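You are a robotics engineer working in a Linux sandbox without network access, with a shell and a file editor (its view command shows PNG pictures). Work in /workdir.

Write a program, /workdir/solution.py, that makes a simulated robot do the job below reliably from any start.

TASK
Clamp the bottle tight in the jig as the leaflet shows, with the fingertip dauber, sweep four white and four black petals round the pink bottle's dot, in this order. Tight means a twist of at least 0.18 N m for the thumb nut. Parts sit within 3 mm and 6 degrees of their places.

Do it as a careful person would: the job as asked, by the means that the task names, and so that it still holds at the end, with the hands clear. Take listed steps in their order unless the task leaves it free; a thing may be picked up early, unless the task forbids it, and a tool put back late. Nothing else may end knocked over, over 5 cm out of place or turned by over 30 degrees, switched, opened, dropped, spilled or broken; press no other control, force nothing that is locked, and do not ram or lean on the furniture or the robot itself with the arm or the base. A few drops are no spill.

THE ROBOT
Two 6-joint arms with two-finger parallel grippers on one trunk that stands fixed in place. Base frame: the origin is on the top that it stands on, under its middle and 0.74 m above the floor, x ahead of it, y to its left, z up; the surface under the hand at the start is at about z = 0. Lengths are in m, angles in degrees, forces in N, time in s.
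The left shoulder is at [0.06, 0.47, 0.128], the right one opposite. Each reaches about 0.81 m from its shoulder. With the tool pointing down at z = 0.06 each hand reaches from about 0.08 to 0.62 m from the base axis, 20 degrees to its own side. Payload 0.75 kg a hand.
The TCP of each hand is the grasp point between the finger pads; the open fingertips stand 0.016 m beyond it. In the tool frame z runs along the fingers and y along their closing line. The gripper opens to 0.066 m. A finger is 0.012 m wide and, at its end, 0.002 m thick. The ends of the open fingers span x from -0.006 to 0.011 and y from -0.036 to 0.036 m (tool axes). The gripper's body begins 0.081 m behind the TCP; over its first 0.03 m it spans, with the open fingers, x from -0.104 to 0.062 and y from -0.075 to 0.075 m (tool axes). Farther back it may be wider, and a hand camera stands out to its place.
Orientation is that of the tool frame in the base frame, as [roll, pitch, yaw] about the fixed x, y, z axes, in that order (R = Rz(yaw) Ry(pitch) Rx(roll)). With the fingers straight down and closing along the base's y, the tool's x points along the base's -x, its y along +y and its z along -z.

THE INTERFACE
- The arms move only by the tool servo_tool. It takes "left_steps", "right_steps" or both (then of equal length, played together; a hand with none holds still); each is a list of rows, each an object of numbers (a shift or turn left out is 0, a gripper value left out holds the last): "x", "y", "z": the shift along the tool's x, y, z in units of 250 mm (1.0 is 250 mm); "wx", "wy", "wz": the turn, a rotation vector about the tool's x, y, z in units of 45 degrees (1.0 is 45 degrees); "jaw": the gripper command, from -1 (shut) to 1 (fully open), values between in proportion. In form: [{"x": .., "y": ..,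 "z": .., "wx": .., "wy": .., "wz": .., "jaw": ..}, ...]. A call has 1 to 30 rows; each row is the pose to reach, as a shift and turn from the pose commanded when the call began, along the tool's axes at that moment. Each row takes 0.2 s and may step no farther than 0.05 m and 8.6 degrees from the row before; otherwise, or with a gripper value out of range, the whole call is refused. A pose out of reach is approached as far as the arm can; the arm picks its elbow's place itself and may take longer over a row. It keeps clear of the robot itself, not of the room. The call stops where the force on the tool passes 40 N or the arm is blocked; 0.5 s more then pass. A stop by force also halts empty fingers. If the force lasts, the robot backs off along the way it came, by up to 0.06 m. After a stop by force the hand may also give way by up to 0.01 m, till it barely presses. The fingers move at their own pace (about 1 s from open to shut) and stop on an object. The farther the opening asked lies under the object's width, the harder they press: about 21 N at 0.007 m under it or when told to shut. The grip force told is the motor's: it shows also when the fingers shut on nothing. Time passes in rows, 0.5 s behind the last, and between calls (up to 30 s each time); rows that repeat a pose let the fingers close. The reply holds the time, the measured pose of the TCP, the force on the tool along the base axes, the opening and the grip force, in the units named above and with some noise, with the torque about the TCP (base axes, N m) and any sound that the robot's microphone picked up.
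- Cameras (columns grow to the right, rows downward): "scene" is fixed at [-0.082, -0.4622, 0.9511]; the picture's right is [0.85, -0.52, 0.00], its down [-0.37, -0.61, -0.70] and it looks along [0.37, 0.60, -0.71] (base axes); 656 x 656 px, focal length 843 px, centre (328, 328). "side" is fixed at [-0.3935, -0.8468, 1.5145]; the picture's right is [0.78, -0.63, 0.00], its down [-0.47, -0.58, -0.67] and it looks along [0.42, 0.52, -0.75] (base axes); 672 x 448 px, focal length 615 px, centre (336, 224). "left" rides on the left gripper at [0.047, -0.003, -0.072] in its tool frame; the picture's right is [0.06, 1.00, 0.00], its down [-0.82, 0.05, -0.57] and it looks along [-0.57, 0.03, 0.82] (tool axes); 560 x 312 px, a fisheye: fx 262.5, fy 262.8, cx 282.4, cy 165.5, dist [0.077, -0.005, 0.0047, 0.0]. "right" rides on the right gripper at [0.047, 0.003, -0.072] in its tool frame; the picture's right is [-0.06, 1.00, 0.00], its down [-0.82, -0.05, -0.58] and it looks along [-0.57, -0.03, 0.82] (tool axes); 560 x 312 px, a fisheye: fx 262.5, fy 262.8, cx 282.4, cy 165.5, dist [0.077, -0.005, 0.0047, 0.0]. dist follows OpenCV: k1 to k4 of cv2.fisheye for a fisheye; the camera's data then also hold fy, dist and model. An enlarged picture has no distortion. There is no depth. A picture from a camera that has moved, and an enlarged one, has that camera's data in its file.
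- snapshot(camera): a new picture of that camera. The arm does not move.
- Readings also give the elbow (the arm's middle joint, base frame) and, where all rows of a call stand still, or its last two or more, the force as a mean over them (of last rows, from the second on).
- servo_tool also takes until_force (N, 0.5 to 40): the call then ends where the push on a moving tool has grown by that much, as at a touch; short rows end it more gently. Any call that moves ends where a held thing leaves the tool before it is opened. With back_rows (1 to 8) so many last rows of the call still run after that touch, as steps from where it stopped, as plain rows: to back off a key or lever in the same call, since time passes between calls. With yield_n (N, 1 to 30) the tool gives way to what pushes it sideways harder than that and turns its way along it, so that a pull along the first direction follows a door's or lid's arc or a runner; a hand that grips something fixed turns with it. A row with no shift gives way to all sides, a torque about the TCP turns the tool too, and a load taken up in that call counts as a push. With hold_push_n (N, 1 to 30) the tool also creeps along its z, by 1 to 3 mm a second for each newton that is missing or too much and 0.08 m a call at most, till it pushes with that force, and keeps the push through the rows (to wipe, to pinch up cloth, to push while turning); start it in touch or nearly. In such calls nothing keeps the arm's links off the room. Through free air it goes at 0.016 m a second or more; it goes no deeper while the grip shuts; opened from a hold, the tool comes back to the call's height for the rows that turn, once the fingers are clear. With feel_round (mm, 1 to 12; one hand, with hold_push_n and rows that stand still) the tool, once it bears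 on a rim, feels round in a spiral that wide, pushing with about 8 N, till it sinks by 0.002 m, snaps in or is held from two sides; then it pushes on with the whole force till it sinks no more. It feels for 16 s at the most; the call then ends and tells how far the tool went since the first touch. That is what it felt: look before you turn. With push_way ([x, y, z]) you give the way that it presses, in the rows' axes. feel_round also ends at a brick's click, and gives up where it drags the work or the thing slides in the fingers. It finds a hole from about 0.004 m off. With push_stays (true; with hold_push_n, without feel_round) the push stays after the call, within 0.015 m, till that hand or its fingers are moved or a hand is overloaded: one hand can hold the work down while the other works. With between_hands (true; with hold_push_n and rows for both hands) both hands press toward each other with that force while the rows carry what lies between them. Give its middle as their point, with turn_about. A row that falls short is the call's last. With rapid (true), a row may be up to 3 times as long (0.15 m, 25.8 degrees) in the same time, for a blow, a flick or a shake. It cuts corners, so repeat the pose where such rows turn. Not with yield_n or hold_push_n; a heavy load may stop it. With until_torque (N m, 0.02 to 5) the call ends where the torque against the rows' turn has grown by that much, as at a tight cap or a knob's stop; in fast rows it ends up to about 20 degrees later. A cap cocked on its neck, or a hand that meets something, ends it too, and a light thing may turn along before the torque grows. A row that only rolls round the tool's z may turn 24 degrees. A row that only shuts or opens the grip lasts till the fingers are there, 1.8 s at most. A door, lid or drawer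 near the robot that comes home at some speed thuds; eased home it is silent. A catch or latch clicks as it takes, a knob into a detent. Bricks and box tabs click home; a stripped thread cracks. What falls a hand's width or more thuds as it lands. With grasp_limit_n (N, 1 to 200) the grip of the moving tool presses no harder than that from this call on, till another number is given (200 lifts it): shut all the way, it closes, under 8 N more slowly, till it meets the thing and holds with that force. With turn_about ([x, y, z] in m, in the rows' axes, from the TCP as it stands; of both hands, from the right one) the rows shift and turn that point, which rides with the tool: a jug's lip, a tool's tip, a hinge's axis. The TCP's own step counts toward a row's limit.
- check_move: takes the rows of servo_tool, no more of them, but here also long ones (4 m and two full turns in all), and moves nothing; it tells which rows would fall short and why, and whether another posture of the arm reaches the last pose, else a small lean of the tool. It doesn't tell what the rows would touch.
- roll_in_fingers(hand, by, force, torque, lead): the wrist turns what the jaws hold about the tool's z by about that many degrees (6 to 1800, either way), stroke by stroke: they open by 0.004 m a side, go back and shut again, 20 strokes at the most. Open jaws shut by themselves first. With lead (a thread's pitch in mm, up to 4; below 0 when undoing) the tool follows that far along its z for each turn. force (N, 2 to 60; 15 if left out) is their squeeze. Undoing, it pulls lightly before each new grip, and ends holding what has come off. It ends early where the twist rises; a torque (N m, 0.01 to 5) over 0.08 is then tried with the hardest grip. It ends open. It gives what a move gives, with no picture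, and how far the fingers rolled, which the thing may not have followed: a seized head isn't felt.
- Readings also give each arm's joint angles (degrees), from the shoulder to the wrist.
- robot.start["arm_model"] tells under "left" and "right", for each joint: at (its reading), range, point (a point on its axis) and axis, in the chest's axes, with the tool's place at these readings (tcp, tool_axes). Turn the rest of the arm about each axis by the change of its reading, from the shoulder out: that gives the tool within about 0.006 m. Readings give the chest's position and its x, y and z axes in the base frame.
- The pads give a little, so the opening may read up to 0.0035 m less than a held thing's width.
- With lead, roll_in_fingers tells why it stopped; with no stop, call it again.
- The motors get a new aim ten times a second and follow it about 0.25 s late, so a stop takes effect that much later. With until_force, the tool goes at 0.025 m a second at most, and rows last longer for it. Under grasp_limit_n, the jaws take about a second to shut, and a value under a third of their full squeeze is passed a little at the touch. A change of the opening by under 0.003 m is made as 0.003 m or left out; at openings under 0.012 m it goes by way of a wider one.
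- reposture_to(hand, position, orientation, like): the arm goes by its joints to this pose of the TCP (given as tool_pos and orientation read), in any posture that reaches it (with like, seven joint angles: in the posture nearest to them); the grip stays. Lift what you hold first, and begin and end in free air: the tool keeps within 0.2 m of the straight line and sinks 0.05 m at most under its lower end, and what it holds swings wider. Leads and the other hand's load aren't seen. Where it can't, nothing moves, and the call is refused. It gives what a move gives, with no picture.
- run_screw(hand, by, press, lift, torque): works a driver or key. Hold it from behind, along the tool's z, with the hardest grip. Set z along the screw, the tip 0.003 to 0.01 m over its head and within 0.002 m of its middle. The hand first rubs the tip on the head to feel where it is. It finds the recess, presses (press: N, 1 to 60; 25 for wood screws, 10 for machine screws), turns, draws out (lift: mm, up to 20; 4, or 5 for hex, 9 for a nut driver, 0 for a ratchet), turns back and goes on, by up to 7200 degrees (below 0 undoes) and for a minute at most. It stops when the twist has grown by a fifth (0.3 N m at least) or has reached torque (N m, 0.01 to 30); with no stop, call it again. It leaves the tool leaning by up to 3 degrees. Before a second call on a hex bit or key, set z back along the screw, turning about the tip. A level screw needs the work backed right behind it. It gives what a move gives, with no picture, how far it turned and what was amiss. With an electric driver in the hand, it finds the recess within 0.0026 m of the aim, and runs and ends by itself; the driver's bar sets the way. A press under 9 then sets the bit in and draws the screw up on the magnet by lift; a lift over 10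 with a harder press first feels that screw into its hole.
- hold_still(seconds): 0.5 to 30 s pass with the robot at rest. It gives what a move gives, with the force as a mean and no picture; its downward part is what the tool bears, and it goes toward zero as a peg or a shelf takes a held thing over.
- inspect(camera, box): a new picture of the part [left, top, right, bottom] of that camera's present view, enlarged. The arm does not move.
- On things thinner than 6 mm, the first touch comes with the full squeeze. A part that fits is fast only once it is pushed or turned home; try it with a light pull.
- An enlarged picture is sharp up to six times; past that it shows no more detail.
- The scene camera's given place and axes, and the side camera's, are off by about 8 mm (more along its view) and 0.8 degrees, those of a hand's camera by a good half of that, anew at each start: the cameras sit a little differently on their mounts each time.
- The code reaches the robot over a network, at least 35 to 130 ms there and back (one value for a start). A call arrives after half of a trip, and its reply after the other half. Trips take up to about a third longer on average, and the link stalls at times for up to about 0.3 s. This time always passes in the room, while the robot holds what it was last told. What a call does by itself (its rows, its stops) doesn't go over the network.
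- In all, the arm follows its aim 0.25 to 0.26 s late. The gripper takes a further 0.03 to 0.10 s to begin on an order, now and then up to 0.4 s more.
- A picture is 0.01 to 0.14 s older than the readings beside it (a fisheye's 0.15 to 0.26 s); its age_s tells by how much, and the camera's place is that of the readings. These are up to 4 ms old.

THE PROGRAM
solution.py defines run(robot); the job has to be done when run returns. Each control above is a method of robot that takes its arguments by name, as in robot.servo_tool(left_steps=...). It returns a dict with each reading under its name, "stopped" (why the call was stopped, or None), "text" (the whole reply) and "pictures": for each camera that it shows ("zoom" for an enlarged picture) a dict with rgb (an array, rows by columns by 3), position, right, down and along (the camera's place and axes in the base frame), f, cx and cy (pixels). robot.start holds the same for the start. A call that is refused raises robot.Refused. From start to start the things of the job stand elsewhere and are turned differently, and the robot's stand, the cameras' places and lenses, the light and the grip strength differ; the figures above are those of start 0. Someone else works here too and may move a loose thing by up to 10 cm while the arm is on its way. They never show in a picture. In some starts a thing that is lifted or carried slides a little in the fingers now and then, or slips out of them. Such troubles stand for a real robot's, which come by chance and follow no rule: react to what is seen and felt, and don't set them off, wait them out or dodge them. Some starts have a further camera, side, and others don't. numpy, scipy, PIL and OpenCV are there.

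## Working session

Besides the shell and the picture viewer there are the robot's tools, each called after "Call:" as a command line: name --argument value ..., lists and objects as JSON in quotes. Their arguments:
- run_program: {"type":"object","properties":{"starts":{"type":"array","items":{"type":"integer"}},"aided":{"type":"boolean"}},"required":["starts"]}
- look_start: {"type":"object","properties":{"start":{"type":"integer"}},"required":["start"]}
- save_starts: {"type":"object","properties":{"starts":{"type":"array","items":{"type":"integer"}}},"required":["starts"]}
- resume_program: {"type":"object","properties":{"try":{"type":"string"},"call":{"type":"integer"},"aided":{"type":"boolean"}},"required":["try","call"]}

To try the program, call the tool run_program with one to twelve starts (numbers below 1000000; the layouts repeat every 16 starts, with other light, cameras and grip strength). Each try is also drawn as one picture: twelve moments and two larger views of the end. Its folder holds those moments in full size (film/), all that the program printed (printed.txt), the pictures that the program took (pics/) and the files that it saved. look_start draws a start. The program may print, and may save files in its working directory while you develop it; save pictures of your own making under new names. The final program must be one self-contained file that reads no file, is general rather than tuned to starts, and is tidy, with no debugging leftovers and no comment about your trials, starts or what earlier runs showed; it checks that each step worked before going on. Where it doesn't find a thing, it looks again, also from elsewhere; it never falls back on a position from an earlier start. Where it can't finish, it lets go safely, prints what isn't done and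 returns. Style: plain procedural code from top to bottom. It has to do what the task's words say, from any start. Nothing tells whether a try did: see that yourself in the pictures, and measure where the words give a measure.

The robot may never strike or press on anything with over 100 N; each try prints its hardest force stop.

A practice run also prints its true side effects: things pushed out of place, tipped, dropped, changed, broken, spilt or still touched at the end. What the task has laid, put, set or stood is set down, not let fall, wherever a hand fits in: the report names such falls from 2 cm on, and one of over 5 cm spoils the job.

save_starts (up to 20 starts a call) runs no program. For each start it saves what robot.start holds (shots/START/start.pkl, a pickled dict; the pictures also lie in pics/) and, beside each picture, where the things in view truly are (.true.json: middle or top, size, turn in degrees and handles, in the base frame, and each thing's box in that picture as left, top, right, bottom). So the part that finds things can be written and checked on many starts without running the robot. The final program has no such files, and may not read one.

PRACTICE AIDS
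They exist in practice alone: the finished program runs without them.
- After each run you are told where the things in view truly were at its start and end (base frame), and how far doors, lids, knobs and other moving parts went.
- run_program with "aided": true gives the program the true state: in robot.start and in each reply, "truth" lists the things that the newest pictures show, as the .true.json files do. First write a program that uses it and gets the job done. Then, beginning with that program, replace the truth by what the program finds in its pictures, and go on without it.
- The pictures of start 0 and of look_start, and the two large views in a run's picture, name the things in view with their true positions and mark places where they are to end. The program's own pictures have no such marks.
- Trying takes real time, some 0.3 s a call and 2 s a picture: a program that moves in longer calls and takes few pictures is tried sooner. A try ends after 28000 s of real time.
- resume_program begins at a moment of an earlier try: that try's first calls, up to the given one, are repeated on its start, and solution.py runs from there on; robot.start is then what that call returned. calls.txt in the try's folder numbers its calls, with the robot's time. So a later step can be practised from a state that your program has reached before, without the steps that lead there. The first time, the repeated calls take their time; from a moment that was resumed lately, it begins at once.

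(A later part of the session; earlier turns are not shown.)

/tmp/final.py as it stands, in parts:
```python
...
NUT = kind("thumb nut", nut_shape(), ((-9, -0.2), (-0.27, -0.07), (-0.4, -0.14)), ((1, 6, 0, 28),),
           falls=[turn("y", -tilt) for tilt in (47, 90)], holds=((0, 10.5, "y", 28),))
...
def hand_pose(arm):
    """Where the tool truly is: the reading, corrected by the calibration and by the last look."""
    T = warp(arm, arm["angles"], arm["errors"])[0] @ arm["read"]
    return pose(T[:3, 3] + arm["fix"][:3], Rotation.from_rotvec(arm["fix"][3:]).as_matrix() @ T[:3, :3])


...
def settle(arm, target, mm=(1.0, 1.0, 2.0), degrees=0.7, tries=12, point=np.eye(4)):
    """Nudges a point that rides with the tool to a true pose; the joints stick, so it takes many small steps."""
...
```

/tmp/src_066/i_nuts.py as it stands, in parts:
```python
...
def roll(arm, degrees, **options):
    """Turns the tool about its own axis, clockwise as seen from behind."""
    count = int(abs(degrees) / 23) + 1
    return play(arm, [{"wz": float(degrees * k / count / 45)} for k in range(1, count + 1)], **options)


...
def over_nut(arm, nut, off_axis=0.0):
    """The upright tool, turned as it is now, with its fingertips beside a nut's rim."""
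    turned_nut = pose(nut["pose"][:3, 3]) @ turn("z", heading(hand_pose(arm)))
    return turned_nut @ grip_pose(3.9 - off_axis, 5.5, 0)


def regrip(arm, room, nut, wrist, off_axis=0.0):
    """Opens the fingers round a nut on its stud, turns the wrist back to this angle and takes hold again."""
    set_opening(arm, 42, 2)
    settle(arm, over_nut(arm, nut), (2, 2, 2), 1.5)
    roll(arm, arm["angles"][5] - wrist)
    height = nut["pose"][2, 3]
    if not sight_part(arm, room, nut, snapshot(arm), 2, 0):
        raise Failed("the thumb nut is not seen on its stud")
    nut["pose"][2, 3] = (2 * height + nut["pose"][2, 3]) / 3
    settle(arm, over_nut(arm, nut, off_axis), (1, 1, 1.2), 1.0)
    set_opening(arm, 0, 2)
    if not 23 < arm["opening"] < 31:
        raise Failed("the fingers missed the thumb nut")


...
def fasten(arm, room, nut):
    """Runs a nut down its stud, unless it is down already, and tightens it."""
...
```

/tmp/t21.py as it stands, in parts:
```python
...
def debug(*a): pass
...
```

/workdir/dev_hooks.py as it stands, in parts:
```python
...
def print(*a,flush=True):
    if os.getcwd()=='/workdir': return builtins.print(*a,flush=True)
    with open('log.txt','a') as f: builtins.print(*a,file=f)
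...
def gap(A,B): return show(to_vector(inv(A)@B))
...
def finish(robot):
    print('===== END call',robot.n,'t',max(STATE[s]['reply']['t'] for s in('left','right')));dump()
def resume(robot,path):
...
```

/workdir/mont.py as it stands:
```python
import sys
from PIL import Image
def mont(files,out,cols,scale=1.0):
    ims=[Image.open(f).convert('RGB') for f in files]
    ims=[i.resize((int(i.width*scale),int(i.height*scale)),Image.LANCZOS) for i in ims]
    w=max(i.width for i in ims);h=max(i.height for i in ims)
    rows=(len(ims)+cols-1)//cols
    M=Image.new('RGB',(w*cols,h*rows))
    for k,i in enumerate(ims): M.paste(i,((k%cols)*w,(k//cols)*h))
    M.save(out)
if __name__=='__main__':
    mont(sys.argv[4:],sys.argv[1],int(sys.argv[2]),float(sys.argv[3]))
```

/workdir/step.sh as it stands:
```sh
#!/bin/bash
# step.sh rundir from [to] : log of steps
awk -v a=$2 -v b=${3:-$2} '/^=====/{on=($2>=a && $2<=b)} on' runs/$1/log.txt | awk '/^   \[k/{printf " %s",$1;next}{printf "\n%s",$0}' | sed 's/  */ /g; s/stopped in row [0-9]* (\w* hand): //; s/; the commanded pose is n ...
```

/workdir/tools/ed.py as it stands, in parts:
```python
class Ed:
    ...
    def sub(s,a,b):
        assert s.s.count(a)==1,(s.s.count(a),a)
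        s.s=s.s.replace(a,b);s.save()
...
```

```bash
cd /workdir && python3 mont.py /tmp/a.png 2 0.75 runs/071_start116/k131_part.jpg runs/071_start116/k132_part.jpg runs/071_start164/k139_part.jpg runs/071_start164/k140_part.jpg; ls runs/071_start116 | grep -v jpg; awk '$1>=905 && $1<=918' runs/071_start164/calls.txt; grep -n "Trouble" runs/*/log.txt | grep "passed its limit" | cut -c1-170
```

```text
calls.txt
film
film.png
log.txt
pics
printed.txt
records.pkl
solution.py
state_01.pkl
state_02.pkl
state_03.pkl
state_04.pkl
state_05.pkl
state_06.pkl
state_07.pkl
state_08.pkl
state_09.pkl
state_10.pkl
state_11.pkl
state_12.pkl
state_13.pkl
state_14.pkl
state_15.pkl
state_16.pkl
state_17.pkl
state_18.pkl
state_19.pkl
state_20.pkl
state_21.pkl
state_22.pkl
state_23.pkl
state_24.pkl
state_25.pkl
state_26.pkl
state_27.pkl
state_28.pkl
state_29.pkl
state_30.pkl
state_31.pkl
state_32.pkl
trace.txt
905 1286.5 s servo_tool
906 1287.4 s servo_tool
907 1288.6 s servo_tool
908 1294.0 s servo_tool
909 1296.1 s servo_tool
910 1299.5 s servo_tool
911 1299.6 s snapshot
912 1301.1 s servo_tool
913 1302.7 s hold_still
914 1304.9 s servo_tool
915 1306.7 s servo_tool
916 1309.2 s servo_tool
917 1315.9 s servo_tool
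918 1316.7 s servo_tool
runs/036_start5/log.txt:326:Trouble: the left arm stopped in row 4 (left hand): the force on the tool passed its limit at 45 N (the readings are from after the stop)
runs/041_start0/log.txt:186:Trouble: the left arm stopped in row 1 (left hand): the force on the tool passed its limit at 59 N (the readings are from after the stop)
runs/041_start1/log.txt:218:Trouble: the left arm stopped in row 1 (left hand): the force on the tool passed its limit at 40 N (the readings are from after the stop)
runs/041_start10/log.txt:277:Trouble: the left arm stopped in row 1 (left hand): the force on the tool passed its limit at 42 N (the readings are from after the stop)
runs/041_start2/log.txt:319:Trouble: the left arm stopped in row 2 (left hand): the force on the tool passed its limit at 40 N (the readings are from after the stop)
runs/041_start2/log.txt:322:Trouble: the left arm stopped in row 4 (left hand): the force on the tool passed its limit at 45 N (the readings are from after the stop)
runs/041_start2/log.txt:325:Trouble: the left arm stopped in row 4 (left hand): the force on the tool passed its limit at 45 N (the readings are from after the stop)
runs/041_start2/log.txt:328:Trouble: the left arm stopped in row 4 (left hand): the force on the tool passed its limit at 46 N (the readings are from after the stop)
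runs/041_start2/log.txt:331:Trouble: the left arm stopped in row 4 (left hand): the force on the tool passed its limit at 44 N (the readings are from after the stop)
runs/041_start2/log.txt:334:Trouble: the left arm stopped in row 4 (left hand): the force on the tool passed its limit at 45 N (the readings are from after the stop)
runs/041_start2/log.txt:340:Trouble: the left arm stopped in row 3 (left hand): the force on the tool passed its limit at 50 N (the readings are from after the stop)
runs/041_start2/log.txt:345:Trouble: the left arm stopped in row 4 (left hand): the force on the tool passed its limit at 53 N (the readings are from after the stop)
runs/041_start2/log.txt:360:Trouble: the left arm stopped in row 1 (left hand): the force on the tool passed its limit at 40 N (the readings are from after the stop)
runs/041_start3/log.txt:176:Trouble: the left arm stopped in row 1 (left hand): the force on the tool passed its limit at 46 N (the readings are from after the stop)
runs/041_start4/log.txt:402:Trouble: the left arm stopped in row 1 (left hand): the force on the tool passed its limit at 40 N (the readings are from after the stop)
runs/041_start4/log.txt:419:Trouble: the left arm stopped in row 1 (left hand): the force on the tool passed its limit at 44 N (the readings are from after the stop)
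runs/041_start4/log.txt:431:Trouble: the left arm stopped in row 1 (left hand): the force on the tool passed its limit at 44 N (the readings are from after the stop)
runs/041_start4/log.txt:444:Trouble: the left arm stopped in row 1 (left hand): the force on the tool passed its limit at 48 N (the readings are from after the stop)
runs/041_start4/log.txt:456:Trouble: the left arm stopped in row 1 (left hand): the force on the tool passed its limit at 50 N (the readings are from after the stop)
runs/041_start4/log.txt:468:Trouble: the left arm stopped in row 1 (left hand): the force on the tool passed its limit at 46 N (the readings are from after the stop)
runs/041_start4/log.txt:479:Trouble: the left arm stopped in row 1 (left hand): the force on the tool passed its limit at 45 N (the readings are from after the stop)
runs/041_start4/log.txt:489:Trouble: the left arm stopped in row 1 (left hand): the force on the tool passed its limit at 40 N (the readings are from after the stop)
runs/041_start4/log.txt:499:Trouble: the left arm stopped in row 1 (left hand): the force on the tool passed its limit at 46 N (the readings are from after the stop)
runs/041_start5/log.txt:713:Trouble: the right arm stopped in row 1 (right hand): the force on the tool passed its limit at 40 N (the readings are from after the stop)
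runs/041_start7/log.txt:232:Trouble: the left arm stopped in row 1 (left hand): the force on the tool passed its limit at 45 N (the readings are from after the stop)
runs/041_start7/log.txt:254:Trouble: the left arm stopped in row 1 (left hand): the force on the tool passed its limit at 40 N (the readings are from after the stop)
runs/041_start7/log.txt:392:Trouble: the left arm stopped in row 1 (left hand): the force on the tool passed its limit at 40 N (the readings are from after the stop)
runs/041_start7/log.txt:781:Trouble: the right arm stopped in row 1 (right hand): the force on the tool passed its limit at 40 N (the readings are from after the stop)
runs/041_start9/log.txt:265:Trouble: the left arm stopped in row 1 (left hand): the force on the tool passed its limit at 42 N (the readings are from after the stop)
runs/046_start24/log.txt:280:Trouble: the left arm stopped in row 4 (left hand): the force on the tool passed its limit at 42 N (the readings are from after the stop)
runs/052_start5/log.txt:262:Trouble: the left arm stopped in row 1 (left hand): the force on the tool passed its limit at 45 N (the readings are from after the stop)
runs/052_start7/log.txt:160:Trouble: the left arm stopped in row 1 (left hand): the force on the tool passed its limit at 52 N (the readings are from after the stop)
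runs/052_start7/log.txt:420:Trouble: the left arm stopped in row 1 (left hand): the force on the tool passed its limit at 40 N (the readings are from after the stop)
runs/052_start7/log.txt:450:Trouble: the left arm stopped in row 1 (left hand): the force on the tool passed its limit at 40 N (the readings are from after the stop)
runs/052_start7/log.txt:890:Trouble: the left arm stopped in row 1 (left hand): the force on the tool passed its limit at 43 N (the readings are from after the stop)
runs/065_start45/log.txt:77:Trouble: the left arm stopped in row 2 (left hand): the force on the tool passed its limit at 40 N (the readings are from after the stop)
runs/071_start116/log.txt:483:Trouble: the left arm stopped in row 2 (left hand): the force on the tool passed its limit at 47 N (the readings are from after the stop)
runs/071_start164/log.txt:521:Trouble: the left arm stopped in row 2 (left hand): the force on the tool passed its limit at 45 N (the readings are from after the stop)
```

View /tmp/a.png

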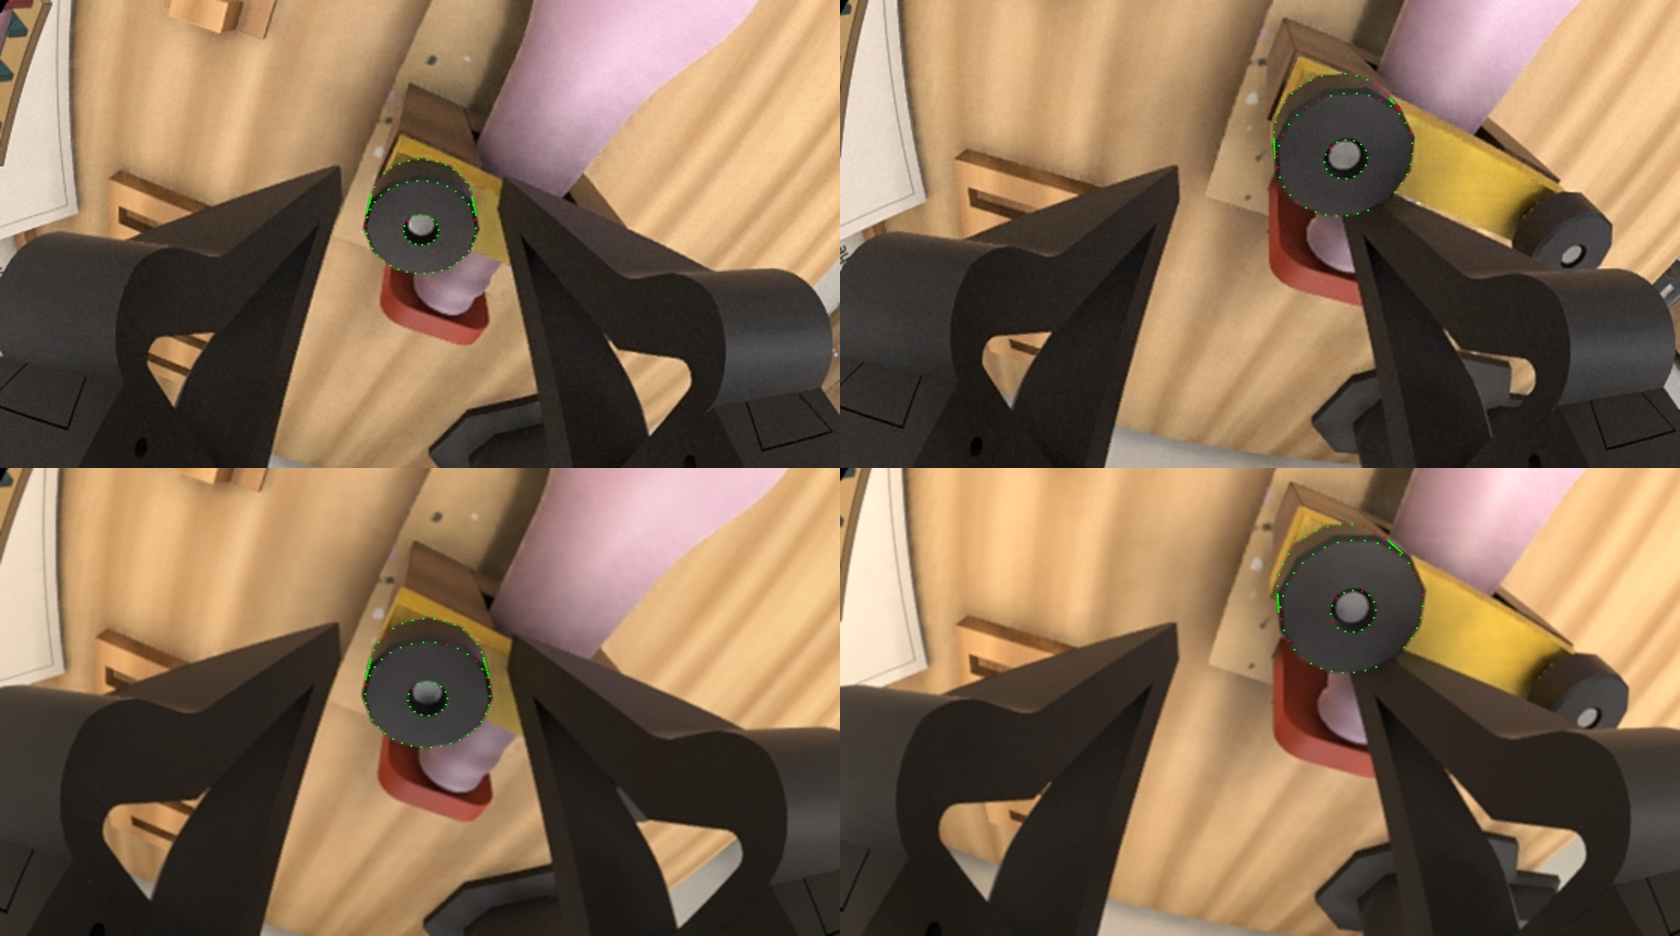

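```bash
cd /workdir && cat /tmp/x9.py; cat build.sh; cat tools/common.py
```

```text
def tell(robot,what):
    p=robot.snapshot(camera='scene')
    T=sorted([t for t in p['truth'] if t['name'] in('bottle saddle','pink bottle','neck rest','end stop')],key=lambda t:t['centre'][1])
    print('TELL %-14s'%what,' | '.join('%s y%d t%d'%(t['name'].split()[-1][:3],round(t['centre'][1]*1000),t['tilt']) for t in T))
    return [t['centre'][1] for t in T if t['name']=='pink bottle'][0]
_slb=sight_laid_bottle
def sight_laid_bottle(arm,room,bottle):
    off=_slb(arm,room,bottle);RECORDS[-1]['true']=tell(arm['robot'],'laid %.1f'%(-off[0]/MM));return off
def truth(robot,*a): pass
def run(robot):
    robot,left,right,room=resume(robot,'/workdir/runs/053_startSS/state_NN.pkl')
    arm=left
    try:
        bottle=loose(room,BOTTLE)[0]
        fit_bottle(arm,room)
        for target in (3,-3,2,-2):
            print('TARGET',target)
            shift_bottle(arm,room,bottle,laid(room['jig'],0)@shift(-target*MM))
            centre_bottle(arm,room,bottle)
    except Failed as f: print('Stopped',f)
    finally: finish(robot)
#!/bin/bash
# build.sh main.py : development build
cat src/[a-y]_*.py dev_hooks.py "$@" > solution.py && python3 -m py_compile solution.py

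NAMES={'bottle saddle':SADDLE,'end stop':STOP,'neck rest':REST,'clamp bar':BAR,'thumb nut':NUT,'pink bottle':BOTTLE}
TRUE_JIG=shift(0.275,0.11)
def truth_room(robot,room):
    F=room['jig']['pose']@inv(TRUE_JIG)
    room['parts']=[]
    for t in robot.start['truth']:
        if t['name'] in NAMES:
            k=NAMES[t['name']]
            T=shift(t['centre'][0],t['centre'][1],t['foot_top_z'][0])@turn('z',t['yaw']+90) if k is not BOTTLE else shift(*t['centre'])@turn('z',-90)
            room['parts'].append({**placed(k['shape'],F@T),'kind':k})
    room['fixtures']=[room['jig'],placed(rack_shape(),F@shift(0.43,0.41))]
    room['walls']=[placed(shape([],[block((-600,900),(622,900),(-10,900)),block((-600,900),(575,900),(250,900)),solid([(x,y,z) for x,z in((530,0),(610,270),(900,0),(900,270)) for y in(-600,340)]),solid([(x,y,z) for x,z in((580,0),(630,270),(900,0),(900,270)) for y in(340,700)])]),F)]
def survey_views(arm,room):
    for bearing,radius,lean in((-2,0.27,25),(-22,0.27,25),(-42,0.27,25),(-62,0.27,25),(-82,0.27,25),(-50,0.42,10),(-28,0.42,10),(-5,0.40,10)):
        T=pose(arm['foot']+arm['errors'][10:]*MM)@turn('z',bearing)@shift(radius,0,0.25)@turn('y',lean)@DOWN
        travel(arm,room,T); record('survey',arm,snapshot(arm))
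def where(room,T): return gap(room['jig']['pose'],T)
def truth(robot,name,camera='side'):
    if 'truth' not in robot.start: return
    p=robot.snapshot(camera=camera if camera in robot.start['pictures'] else 'scene');print('   TRUTH',[(t['centre'],t['yaw'],t['tilt']) for t in p['truth'] if name in t['name'] and (name!='nut' or t['centre'][2]>.02)])
```

```bash
cd /workdir && ./step.sh 071_start106 9 11 | cut -c1-130 | grep -v "^jig match" | head -120
```

```text
===== 9 fit_part end stop (0, -154, 6.0) 12 attempt 0 call 168 t 300.4
grasp [ 156.57 375.91 -179.21] 0.7 0 (0, 0, 0)
grasp [156.87 275.66 179.85] 0.7 0 (0, 0, 0)
way with 1 vias; gaps [20. 20. 20.]
end stop match 0.82 of 173 [1.84 1.74 2.94 0.41 0.11 0.26] end stop tinge 0.99 [k023]
end stop match 0.95 of 127 [ 0.46 -0.16 -0.2 0.13 -0.09 -0.46] end stop tinge 0.98 [k024]
settled [-0.5 -0.57 -0.94 0.07 -0.25 0.08]
closed 10.8 28.7
load match 0.98 of 123 [-1.08 -0.61 0.04 -0.86 0.63 0.31] end stop tinge 0.98 [k025]
load match 0.98 of 170 [-0.28 -0.13 0.06 0.61 -3.07 -0.09] end stop tinge 0.98 [k026]
hold 0.6297727193898984 [ 0.04 -0.01 -1. ] [-2.54 0.08 58.28]
way with 3 vias; gaps [10.3 20. 20. 20. 20. ]
load match 0.97 of 170 [-0.25 0. 0.21 0.17 0.72 -0.1 ] end stop tinge 0.96 [k027]
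hold 0.6324981664487461 [ 0.03 -0. -1. ] [-2.26 -0.04 58.57]
load match 0.92 of 171 [-0.18 0. 0.2 0.08 -0.2 0.02] end stop tinge 0.98 [k029]
eased [-0.75 0.96 0.99 0.31 -0.05 -0.18] [ 2.3 -4.1 10.6]
load match 0.98 of 124 [ 0.15 0.01 -0.17 -0.63 0.35 0. ] end stop tinge 0.96 [k031]
seen [-0.47 0.81 1.25 -0.19 -0.43 -0.24]
 located 0.87 of 138
 located 1.00 of 122
end stop match 1.00 of 122 [ 2.77 0.07 0.91 -0.09 -3.01 0.29] end stop tinge 0.88 [k033]
SEATED end stop [ 2.77 0.07 0.91 -0.09 -3.01 0.29]
Trouble: the end stop does not sit right
 bottle [155.28 -7.83 40. -0. -0. -90.21] peak 0.88 score 1.01
 end stop [ 155.86 275.42 4. -0. -0. -178.84] peak 0.73 score 0.80
 clamp bar [180.69 461.76 -0. -0. 0. -40.03] peak 0.84 score 0.87
 neck rest [297.03 329.23 15.78 87.54 74.56 20.28] peak 0.68 score 0.37
 neck rest [282.6 435.67 17.4 90.27 70.63 17.99] peak 0.68 score 0.38
 neck rest [331.1 308.84 -14.48 20.65 -61.6 -93.28] peak 0.66 score 0.37
 neck rest [ 96. 447.37 -0. -0. -0. -107.9 ] peak 0.65 score 0.89
 thumb nut [ 25.24 227.46 -0. -0. 0. 27.64] peak 0.70 score 0.86
 thumb nut [-31.88 453.55 -0. -0. 0. -57.99] peak 0.65 score 0.79
===== 10 fit_part end stop (0, -154, 6.0) 12 attempt 1 call 245 t 396.4
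way with 1 vias; gaps [20. 20. 20.]
end stop match 0.88 of 146 [-0.36 0.62 0.24 0.27 -0.19 0.18] end stop tinge 0.99 [k034]
SEATED end stop [-0.36 0.62 0.24 0.27 -0.19 0.18]
===== 11 fit_part end stop (0, 154, 6.0) 12 attempt 0 call 248 t 434.5
grasp [ 155.86 275.42 -178.84] 0.5 0 (0, 0, 0)
way with 1 vias; gaps [20. 20. 20.]
end stop match 0.90 of 169 [-0.03 0.09 0.54 -0.18 -0.18 -1.2 ] end stop tinge 0.99 [k035]
end stop match 0.92 of 151 [ 0.92 0.07 1.56 -0.02 0.33 0.9 ] end stop tinge 0.99 [k036]
settled [ 0.39 0.54 -0.99 -0.08 0.04 0.04]
closed 10.8 27.8
load match 0.96 of 136 [-0.52 0.45 -0.24 -0.3 -0.12 -0.01] end stop tinge 0.98 [k037]
load match 0.99 of 171 [ 0.06 -0.17 2.15 0.36 0.24 -0.34] end stop tinge 0.98 [k038]
hold 0.40534012433400307 [-0. 0. -1.] [-0.91 -0.36 60.41]
way with 2 vias; gaps [ 9.61 20. 20. 20. ]
load match 0.98 of 172 [-0.53 0.14 0.44 -0.16 0.86 0.2 ] end stop tinge 0.97 [k039]
hold 0.41525692363060895 [-0.02 -0. -1. ] [-0.77 -0.11 60.91]
load match 0.97 of 171 [ 0.53 -0.22 -0.43 0.29 -0.35 -0.22] end stop tinge 0.97 [k041]
eased [-0.03 0.5 0.83 0.13 -0.21 -0.18] [-2.3 0.7 17.2]
load match 0.98 of 131 [ 0.36 -0.11 -0.33 0.1 2.03 0.09] end stop tinge 0.95 [k043]
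seen [ 1.82 0.63 0.77 0.46 -2.13 -0.33]
end stop match 1.00 of 123 [-0.08 0.22 0.86 0.21 -0.44 -0.21] end stop tinge 0.98 [k045]
SEATED end stop [-0.08 0.22 0.86 0.21 -0.44 -0.21]
```

```bash
cd /workdir && ./step.sh 071_start161 9 12 | cut -c1-130 | grep -v "^jig match\|peak" | head -130
```

```text
===== 9 fit_part end stop (0, -154, 6.0) 12 attempt 0 call 192 t 314.0
grasp [ 157.02 377.92 -179.81] 0.7 0 (0, 0, 0)
grasp [ 156.77 276.19 -179.96] 0.8 0 (0, 0, 0)
way with 1 vias; gaps [20. 20. 20.]
end stop match 0.91 of 144 [ 1.96 3.79 2.98 0.67 -0.1 0.49] end stop tinge 0.99 [k024]
end stop match 0.99 of 151 [-0.63 -0.89 -0.68 -0.32 0.08 -0.69] end stop tinge 1.00 [k025]
settled [ 0.55 0.46 0.01 0.02 -0.03 -0.28]
closed 10.9 29.3
load match 0.99 of 138 [-0.61 0.19 -1.6 0.06 -0.36 -0.36] end stop tinge 0.99 [k026]
load match 0.99 of 169 [ 0.25 -0.25 -0.31 0.23 -1.86 -0.18] end stop tinge 0.98 [k027]
hold 0.6796640395239916 [ 0.04 0. -1. ] [-2.55 -0.65 55.35]
way with 2 vias; gaps [11.08 20. 20. 20. ]
load match 0.98 of 171 [-0.25 0.14 4.59 -0.12 3.67 0.09] end stop tinge 0.98 [k028]
hold 0.6967238640173343 [-0.03 0. -1. ] [-0.23 -0.43 60.28]
load match 0.97 of 171 [ 0.64 -0.23 -0.6 0.44 1.53 -0.21] end stop tinge 0.93 [k030]
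eased [ 0.24 1.11 12.81 0.36 0.08 -0.16] [ 4.2 -12.7 8.2]
felt [ 4.33 2.74 7.42 0.66 -0.21 -0.37] [-1.31 0.32 5.94] it sank and bears again, or is held from two sides
eased [ 4.44 2.54 7.32 0.76 -0.31 -0.47] [ 2.9 -10.6 8.5]
load match 0.92 of 137 [ -1.45 0.39 -0.13 -1.57 -10.36 0.26] end stop tinge 0.99 [k032]
seen [-4.66 0.97 9.44 -0.81 9.97 -0.69]
load match 0.97 of 177 [ 0.24 -0.18 -0.14 1.39 -0.63 -0.38] end stop tinge 1.00 [k034]
hold inf [ 0.14 0.01 -0.99] [-7.99 -0.57 58.25]
Trouble: the end stop has turned in the fingers
load match 0.98 of 177 [-0.04 0.04 0.02 -0.08 -0.04 0.1 ] end stop tinge 0.99 [k036]
===== 10 fit_part end stop (0, -154, 6.0) 12 attempt 1 call 247 t 387.6
hold 1.0744506640761693 [ 0.14 0.01 -0.99] [-8.06 -0.49 58.26]
load match 0.94 of 177 [-0.14 0.09 0.12 -0.17 -0.04 0.23] end stop tinge 1.00 [k037]
hold 1.0720834322178363 [ 0.14 0. -0.99] [-8.23 -0.32 58.37]
load match 0.91 of 182 [ 0.25 -0.1 -0.16 0.12 0.63 -0.15] end stop tinge 0.98 [k039]
eased [ 0.61 -0.45 2.08 -0.42 -0.03 -0.02] [ 2.2 -6.4 9.7]
load match 0.87 of 147 [-0.09 -0. -0.05 0.12 -1. -0.38] end stop tinge 1.00 [k041]
seen [-0.62 -0.67 2.22 -0.48 0.89 0.28]
end stop match 0.94 of 110 [-0.07 0. 2.92 0.5 0.07 -0.64] end stop tinge 0.97 [k043]
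SEATED end stop [-0.07 0. 2.92 0.5 0.07 -0.64]
===== 11 fit_part end stop (0, 154, 6.0) 12 attempt 0 call 309 t 446.5
grasp [ 156.77 276.19 -179.96] 0.6 0 (0, 0, 0)
end stop match 0.87 of 170 [ 0.09 1.13 1.56 0.04 0.19 -0.21] end stop tinge 0.99 [k044]
end stop match 0.97 of 121 [-0.03 -0.15 0.08 -0.06 0.19 0.17] end stop tinge 1.00 [k045]
settled [-0.11 0.52 -0.37 -0.09 0.18 -0.05]
closed 10.9 29.5
load match 0.96 of 137 [ 0.93 0.23 -1.59 0.25 -0.44 -0.68] end stop tinge 0.98 [k046]
load match 0.97 of 169 [-0.39 -0.04 0.17 -0.12 -2.17 0.27] end stop tinge 0.98 [k047]
hold 0.4285958930034059 [ 0.05 0. -1. ] [-1.49 -0.5 56.26]
way with 1 vias; gaps [ 9.13 20. 20. ]
load match 0.99 of 169 [ 0.27 -0.04 4.67 0.02 3.06 0.14] end stop tinge 0.98 [k048]
hold 0.4579931126528305 [-0. 0. -1.] [ 0.97 -0.56 61.16]
load match 1.00 of 168 [-0.48 0.16 0.41 -0.22 -0.16 0.19] end stop tinge 0.99 [k050]
eased [-0.83 0.48 0.96 0.27 0.27 -0.07] [-0.1 1.2 10.9]
load match 0.98 of 128 [ 0.24 -0.09 -0.25 -0.18 0.76 0.24] end stop tinge 0.99 [k052]
seen [ 0.12 0.56 0.78 0.1 -0.35 -0.35]
 located 0.86 of 170
 located 0.95 of 153
end stop match 0.95 of 153 [ 2.72 0.3 3.21 -0.15 -1.97 0.77] end stop tinge 0.91 [k054]
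SEATED end stop [ 2.72 0.3 3.21 -0.15 -1.97 0.77]
Trouble: the end stop does not sit right
===== 12 fit_part end stop (0, 154, 6.0) 12 attempt 1 call 378 t 530.8
end stop match 0.92 of 157 [ 0.74 0.13 2.6 -0.11 -0.39 0.73] end stop tinge 0.97 [k055]
SEATED end stop [ 0.74 0.13 2.6 -0.11 -0.39 0.73]
```

```bash
cd /workdir && ./step.sh 071_start164 10 11 | cut -c1-130 | grep -v "^jig match\|peak" | head -90;  ./step.sh 071_start104 14 15 | cut -c1-130 | grep -v "^jig match\|peak" | head -60
```

```text
===== 10 fit_part end stop (0, 154, 6.0) 12 attempt 0 call 287 t 434.1
grasp [ 156.58 275.64 -179.5 ] 0.6 0 (0, 0, 0)
way with 1 vias; gaps [20. 20. 20.]
end stop match 0.89 of 141 [ 2.02 1.46 0.96 0.84 -0.07 -0.43] end stop tinge 1.00 [k035]
end stop match 0.96 of 121 [ 0.42 -0.05 0.38 -0.05 -0.26 0.03] end stop tinge 1.00 [k036]
settled [ 0.44 -0.68 -0.8 0.27 -0.15 0.27]
closed 10.8 26.9
load match 0.98 of 120 [-0.78 -0.77 -0.23 -0.67 -0.3 0.04] end stop tinge 0.98 [k037]
load match 0.89 of 152 [-0.67 -0.14 0.37 1.06 -5.31 0.25] end stop tinge 1.00 [k038]
hold 0.3875082940393446 [ 0.1 0. -1. ] [-5.98 -0.28 57.74]
way with 1 vias; gaps [ 6.81 20. 20. ]
 located 0.82 of 152
 located 0.81 of 152
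load match 0.82 of 152 [-0.02 -0.13 0.07 0.24 -0.02 0.16] end stop tinge 1.00 [k039]
hold 0.39101131404095585 [ 0.1 0.01 -1. ] [-6.02 -0.62 57.81]
load match 0.87 of 155 [ 0.26 -0.25 -0.22 0.45 0.53 0.18] end stop tinge 0.95 [k041]
eased [-1.24 0.98 12.02 0.08 0.2 -0.04] [ 2.9 -1.9 9.6]
felt [ 4.75 0.4 6.38 0.69 -0.12 -0.41] [ 0.67 -1.47 6.22] it sank and bears again, or is held from two sides
eased [ 4.77 1.18 6.54 0.49 -0.42 -0.53] [-11.7 6.4 9.5]
load match 0.99 of 93 [ 1.11 -0.04 -1.48 -0.15 -7.61 -0.47] end stop tinge 0.99 [k043]
seen [-0.16 0.72 8.73 0.45 7.24 -0.12]
load match 0.99 of 108 [ 0.14 0.03 0. 0.66 0.21 -0.43] end stop tinge 1.00 [k045]
hold 0.34370925260337915 [ 0.21 0.02 -0.98] [-9.49 -1.38 54.64]
load match 0.90 of 109 [ 0.17 -0.07 0.05 0.09 0.91 0.15] end stop tinge 1.00 [k047]
eased [ 0.72 1.06 10.78 0.21 -0.17 -0.28] [-7. 1.7 10.3]
felt [5.14 0.47 5.79 0.35 0.03 0.2 ] [-0.48 -2.47 6.45] it sank and bears again, or is held from two sides
eased [ 5.13 1.25 5.77 0.15 -0.47 0.17] [-12.1 5.3 10.4]
load match 0.88 of 95 [ 4.12 0.03 -1.55 -0.61 1.39 0.09] end stop tinge 0.90 [k049]
seen [10.08 0.52 8. -0.42 -1.94 -0.03]
load match 0.90 of 107 [ 0.04 0.18 0.03 -0.01 0.04 0.06] end stop tinge 0.91 [k051]
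spot cost 0.02360406202825686 8 0.03859009725717985
set aside at [ 31.35 270.49 0. 0. -0. 161.05] 0.0 10.0437065884493
way with 0 vias; gaps [ 8.45 20. ]
load match 0.88 of 107 [ 0.07 0.14 -0.14 -0.25 0.02 0.29] end stop tinge 0.91 [k052]
 located 0.87 of 105
 located 0.85 of 103
load match 0.87 of 105 [-0.01 0.14 -0. -0.26 0. -0.02] end stop tinge 0.90 [k053]
down [-0.52 -0.41 7.17 -0.12 0.27 -0.21]
Trouble: the end stop does not go into its place
===== 11 fit_part end stop (0, 154, 6.0) 12 attempt 1 call 398 t 586.6
grasp [ 49.61 265.8 158.75] 0.5 0 (0, 0, 0)
end stop match 0.90 of 156 [ 0.57 0.74 0.04 -0.19 -0.21 2.22] end stop tinge 1.00 [k054]
end stop match 0.99 of 141 [ 0.05 0.01 0.22 0.22 -0.16 0.31] end stop tinge 1.00 [k055]
settled [ 0.56 0.05 0.49 -0.06 0.18 0.01]
closed 10.8 27.3
load match 0.99 of 141 [-0.05 -0.08 -0.99 0.25 0.31 0.07] end stop tinge 0.99 [k056]
load match 0.97 of 140 [-0.09 0.01 0.03 -0.17 -0.27 -0.04] end stop tinge 0.99 [k057]
hold 0.43236379133826575 [ 0. 0. -1.] [-0.95 -0.25 56.05]
way with 1 vias; gaps [20. 20. 20.]
load match 0.99 of 140 [-0.02 0.05 0.04 -0.15 0.2 -0.06] end stop tinge 0.98 [k058]
hold 0.43220686272884334 [-0. 0. -1.] [-0.83 -0.09 56.11]
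load match 0.96 of 140 [-0.08 -0.03 0.04 0.02 -0.35 -0.06] end stop tinge 0.99 [k060]
eased [ 0.03 -0.29 0.99 0.12 -0.01 -0.04] [-3.1 1.1 17.8]
load match 0.97 of 118 [ 0.47 -0.26 -0.37 0.34 1.78 0.22] end stop tinge 0.96 [k062]
seen [ 1.42 0.28 0.12 0.7 -1.77 -0.24]
end stop match 0.98 of 136 [-0.06 -0.09 0.09 0.11 -0.41 0.04] end stop tinge 1.00 [k064]
SEATED end stop [-0.06 -0.09 0.09 0.11 -0.41 0.04]


===== 14 fit_part thumb nut (-36, 90, 113) 10 attempt 0 call 598 t 820.2
grasp [ 76.4 -51.16 -40.75] 3.9 30 (0, -10, 0)
grasp [-197.18 220.23 -155.29] 4.1 270 (0, 20, 0)
way with 1 vias; gaps [16.44 20. 20. ]
thumb nut match 0.85 of 91 [ 1.02 -0.73 -1.04 -0.02 0.07 0. ] thumb nut tinge 1.00 [k082]
thumb nut match 0.81 of 91 [-1.68 0.21 -0.91 -0.03 -0.16 0. ] thumb nut tinge 1.00 [k083]
settled [-0.63 0.49 0.27 0.23 0. 0. ]
closed 25.499999999999996 33.1
 located 0.70 of 60
 located 0.57 of 80
load match 0.70 of 60 [ 0.78 0.47 -1.41 0.06 -2.48 -0.02] thumb nut tinge 1.00 [k084]
load match 0.95 of 59 [-0.55 -0. 1.32 0.01 4.99 -0. ] thumb nut tinge 1.00 [k085]
load match 0.90 of 59 [ 0.11 -0.12 -0.47 0.13 -0.56 -0.03] thumb nut tinge 1.00 [k086]
hold 0.08474584821053753 [-0.21 -0. -0.98] [ 5. -0.08 20.67]
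way with 2 vias; gaps [15.68 20. 20. 20. ]
load match 0.98 of 59 [-0.17 0.04 0.61 -0.03 0.82 0.01] thumb nut tinge 1.00 [k087]
hold 0.08592529015708578 [-0.22 -0. -0.98] [ 4.91 -0.03 21.26]
load match 0.98 of 59 [-0.04 0.03 0.04 -0.03 -0.12 0.01] thumb nut tinge 1.00 [k089]
eased [-0.51 -0.12 1.21 -0.09 0.11 0.01] [ 10.7 -18. 8.1]
load match 0.95 of 57 [-0.32 0. -0.11 0.15 -1.58 -0.03] thumb nut tinge 1.00 [k091]
seen [-0.96 -0.11 1.4 0.07 1.69 0.01]
 located 0.68 of 91
 located 0.87 of 92
thumb nut match 0.87 of 92 [-2.57 0.34 -3.37 1.46 -2.83 -0. ] thumb nut tinge 1.00 [k093]
SEATED thumb nut [-2.57 0.34 -3.37 1.46 -2.83 -0. ]
Trouble: the thumb nut does not sit right
===== 15 fit_part thumb nut (-36, 90, 113) 10 attempt 1 call 714 t 952.1
thumb nut match 0.88 of 90 [-0.27 0.23 0.58 -0.12 0.21 -0. ] thumb nut tinge 1.00 [k094]
SEATED thumb nut [-0.27 0.23 0.58 -0.12 0.21 -0. ]
```

```bash
cd /workdir && python3 - <<'EOF'
import sys
sys.path.insert(0,'tools')
from ed import Ed
e = Ed('i_nuts.py')
e.sub('''    settle(arm, over_nut(arm, nut), (2, 2, 2), 1.5)
    roll(arm, arm["angles"][5] - wrist)
''','''    debug("  opened", gap(over_nut(arm, nut), hand_pose(arm)), arm["force"])
    settle(arm, over_nut(arm, nut), (2, 2, 2), 1.5)
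    debug("  before", gap(over_nut(arm, nut), hand_pose(arm)), arm["force"])
    roll(arm, arm["angles"][5] - wrist)
    debug("  rolled", gap(over_nut(arm, nut), hand_pose(arm)), arm["force"])
''')
EOF
cat > /tmp/x10.py <<'EOF'

def run(robot):
    robot,left,right,room=resume(robot,'/workdir/runs/071_start116/state_17.pkl')
    arm=left
    try:
        nut=[p for p in room['parts'] if p['kind'] is NUT and not p.get('down')][0]
        fasten(arm,room,nut)
    except Failed as f: print('Stopped',f)
    finally: finish(robot)
EOF
./build.sh tools/common.py /tmp/x10.py
```

```text
(no output)
```

Call:
resume_program --try "071_start116" --call 756

```text
start 116: the program ran to its end; ended at 1170 s after 87 calls; force stops 0; side effects: none; picture: runs/072_start116/film.png
truly, at the start (base frame, m): bottle saddle middle [0.3, 0.547, 0.023], turned 85.0 degrees; end stop middle [0.43, 0.485, 0.043], turned -90.0 degrees; bottle saddle middle [0.339, 0.398, 0.023], turned -89.0 degrees; end stop middle [0.43, 0.385, 0.043], turned -90.0 degrees; neck rest middle [0.199, 0.275, 0.037], turned -33.0 degrees; clamp bar middle [0.213, 0.516, 0.007], turned 153.0 degrees; pink bottle middle [0.43, 0.1, 0.04], turned 0.0 degrees; thumb nut middle [0.337, 0.442, 0.009], turned -75.0 degrees; thumb nut middle [0.153, 0.356, 0.009], turned -85.0 degrees; fingertip dauber middle [0.432, -0.125, 0.05], turned -90.0 degrees; drying rack middle [0.28, -0.285, 0.014], turned -90.0 degrees; resin palette middle [0.426, -0.295, 0.008], turned 81.0 degrees; drying rack leaflet middle [0.624, -0.335, 0.133], turned -90.0 degrees
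truly, at the end (base frame, m): bottle saddle middle [0.275, 0.094, 0.029], turned -90.0 degrees; end stop middle [0.275, -0.044, 0.045], turned -90.0 degrees; bottle saddle middle [0.275, 0.005, 0.029], turned -90.0 degrees; end stop middle [0.275, 0.264, 0.045], turned -90.0 degrees; neck rest middle [0.276, 0.199, 0.055], turned 90.0 degrees; clamp bar middle [0.274, 0.201, 0.099], turned -90.0 degrees; pink bottle middle [0.276, 0.109, 0.073], turned -1.0 degrees; thumb nut middle [0.239, 0.2, 0.115], turned -174.0 degrees; thumb nut middle [0.311, 0.2, 0.115], turned -106.0 degrees; fingertip dauber middle [0.432, -0.125, 0.05], turned -90.0 degrees; jig leaflet middle [0.623, 0.153, 0.133], turned -87.0 degrees; drying rack middle [0.28, -0.285, 0.014], turned -90.0 degrees; resin palette middle [0.426, -0.295, 0.008], turned 81.0 degrees; drying rack leaflet middle [0.624, -0.335, 0.133], turned -90.0 degrees
```

```bash
cd /workdir; grep -v "\[k" runs/072_start116/log.txt | cut -c1-140
```

```text
jig match 0.99 of 91 [-0.24  0.17 -0.71  0.16  0.06 -0.05]
thumb nut match 0.90 of 91 [-0.2   0.1  -1.41 -0.01  0.07 -0.  ] thumb nut tinge 1.00
  opened [ 0.47 -0.45 -5.84 -0.1  -1.03 -0.  ] [ 0.63 -0.97  3.51]
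  before [ 0.19  0.2   0.58 -0.29 -0.33 -0.  ] [-0.4  2.5  0.6]
  rolled [-1.37  0.16  1.81  0.26 -0.18  0.  ] [-0.5  0.1  0.8]
thumb nut match 1.00 of 90 [ 0.16 -0.52 -0.24 -0.03  0.18 -0.  ] thumb nut tinge 1.00
stroke to -159.8 None 112.62937514830608 1068.1
  opened [-0.25  0.44  0.27 -0.29 -0.02 -0.  ] [ 0.98 -0.79  0.66]
  before [-0.25  0.44  0.27 -0.29 -0.02 -0.  ] [ 0.98 -0.79  0.66]
  rolled [ 2.34 -1.35  1.46  0.05  0.61 -0.  ] [ 0.8 -0.1  2.4]
thumb nut match 0.96 of 91 [-0.46  0.33  0.02  0.07  0.08  0.  ] thumb nut tinge 1.00
stroke to -159.7 None 111.52623392916985 1082.8
  opened [ 0.02 -0.06  0.95 -0.1   0.08  0.  ] [ 0.8  -0.93  0.53]
  before [ 0.02 -0.06  0.95 -0.1   0.08  0.  ] [ 0.8  -0.93  0.53]
  rolled [ 2.57 -1.    1.33  0.25  0.8  -0.  ] [ 0.8 -0.6  1.8]
thumb nut match 0.99 of 91 [ 0.56 -0.07 -0.24  0.07  0.18  0.  ] thumb nut tinge 1.00
stroke to -159.1 None 110.33572411563544 1099.9
  opened [-1.03  0.48  1.56 -0.01 -0.01 -0.  ] [ 1.05 -1.16  0.62]
  before [-1.03  0.48  1.56 -0.01 -0.01 -0.  ] [ 1.05 -1.16  0.62]
  rolled [ 1.1  -0.05  1.63  0.35  0.4  -0.  ] [ 0.9 -0.8  1.5]
thumb nut match 0.99 of 90 [-0.23  0.08  0.01 -0.05  0.09 -0.  ] thumb nut tinge 1.00
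stroke to -159.3 None 109.23156762070116 1115.6
  opened [-0.16  0.12  0.47 -0.11 -0.11 -0.  ] [ 1.25 -1.21  0.7 ]
  before [-0.16  0.12  0.47 -0.11 -0.11 -0.  ] [ 1.25 -1.21  0.7 ]
  rolled [ 1.43  0.03  1.76  0.04  0.09 -0.  ] [-0.7  0.5  0.7]
thumb nut match 0.93 of 91 [-0.07  0.42  0.14  0.03  0.14  0.  ] thumb nut tinge 1.00
stroke to -159.6 None 108.16760016057712 1133.3
  opened [-0.01 -0.11 -0.13 -0.21  0.48  0.  ] [ 0.98 -1.17  0.53]
  before [-0.01 -0.11 -0.13 -0.21  0.48  0.  ] [ 0.98 -1.17  0.53]
  rolled [ 2.21  0.24  0.25  0.44  1.   -0.  ] [ 0.  -1.   1.3]
thumb nut match 0.98 of 90 [ 0.38 -0.47 -0.06  0.04  0.14  0.  ] thumb nut tinge 1.00
stroke to -159.3 None 107.0349300682404 1146.1
  opened [-0.92  0.38  0.89 -0.11 -0.02 -0.  ] [ 1.34 -1.24  0.3 ]
  before [-0.92  0.38  0.89 -0.11 -0.02 -0.  ] [ 1.34 -1.24  0.3 ]
  rolled [-0.01 -0.13  2.08  0.04 -0.01  0.  ] [0.8 0.6 1.9]
thumb nut match 0.96 of 90 [-0.27 -0.11  0.12  0.02  0.07  0.  ] thumb nut tinge 1.00
stroke to -78.2 stopped in row 13 (left hand): the torque grew by the amount asked; the commanded pose is now the measured one 106.249731235
  opened [-1.39 -0.04  1.54 -0.04 -0.15 -0.  ] [-0.66  0.49 -2.39]
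  before [-1.39 -0.04  1.54 -0.04 -0.15 -0.  ] [-0.66  0.49 -2.39]
  rolled [-1.53 -0.02  1.45 -0.07 -0.22 -0.  ] [ 1.  -1.3 -1.1]
thumb nut match 0.86 of 91 [-0.64  0.23  0.13 -0.03  0.04 -0.  ] thumb nut tinge 1.00
twists [0.   0.42 0.47]
===== END call 843 t 1170.2
```

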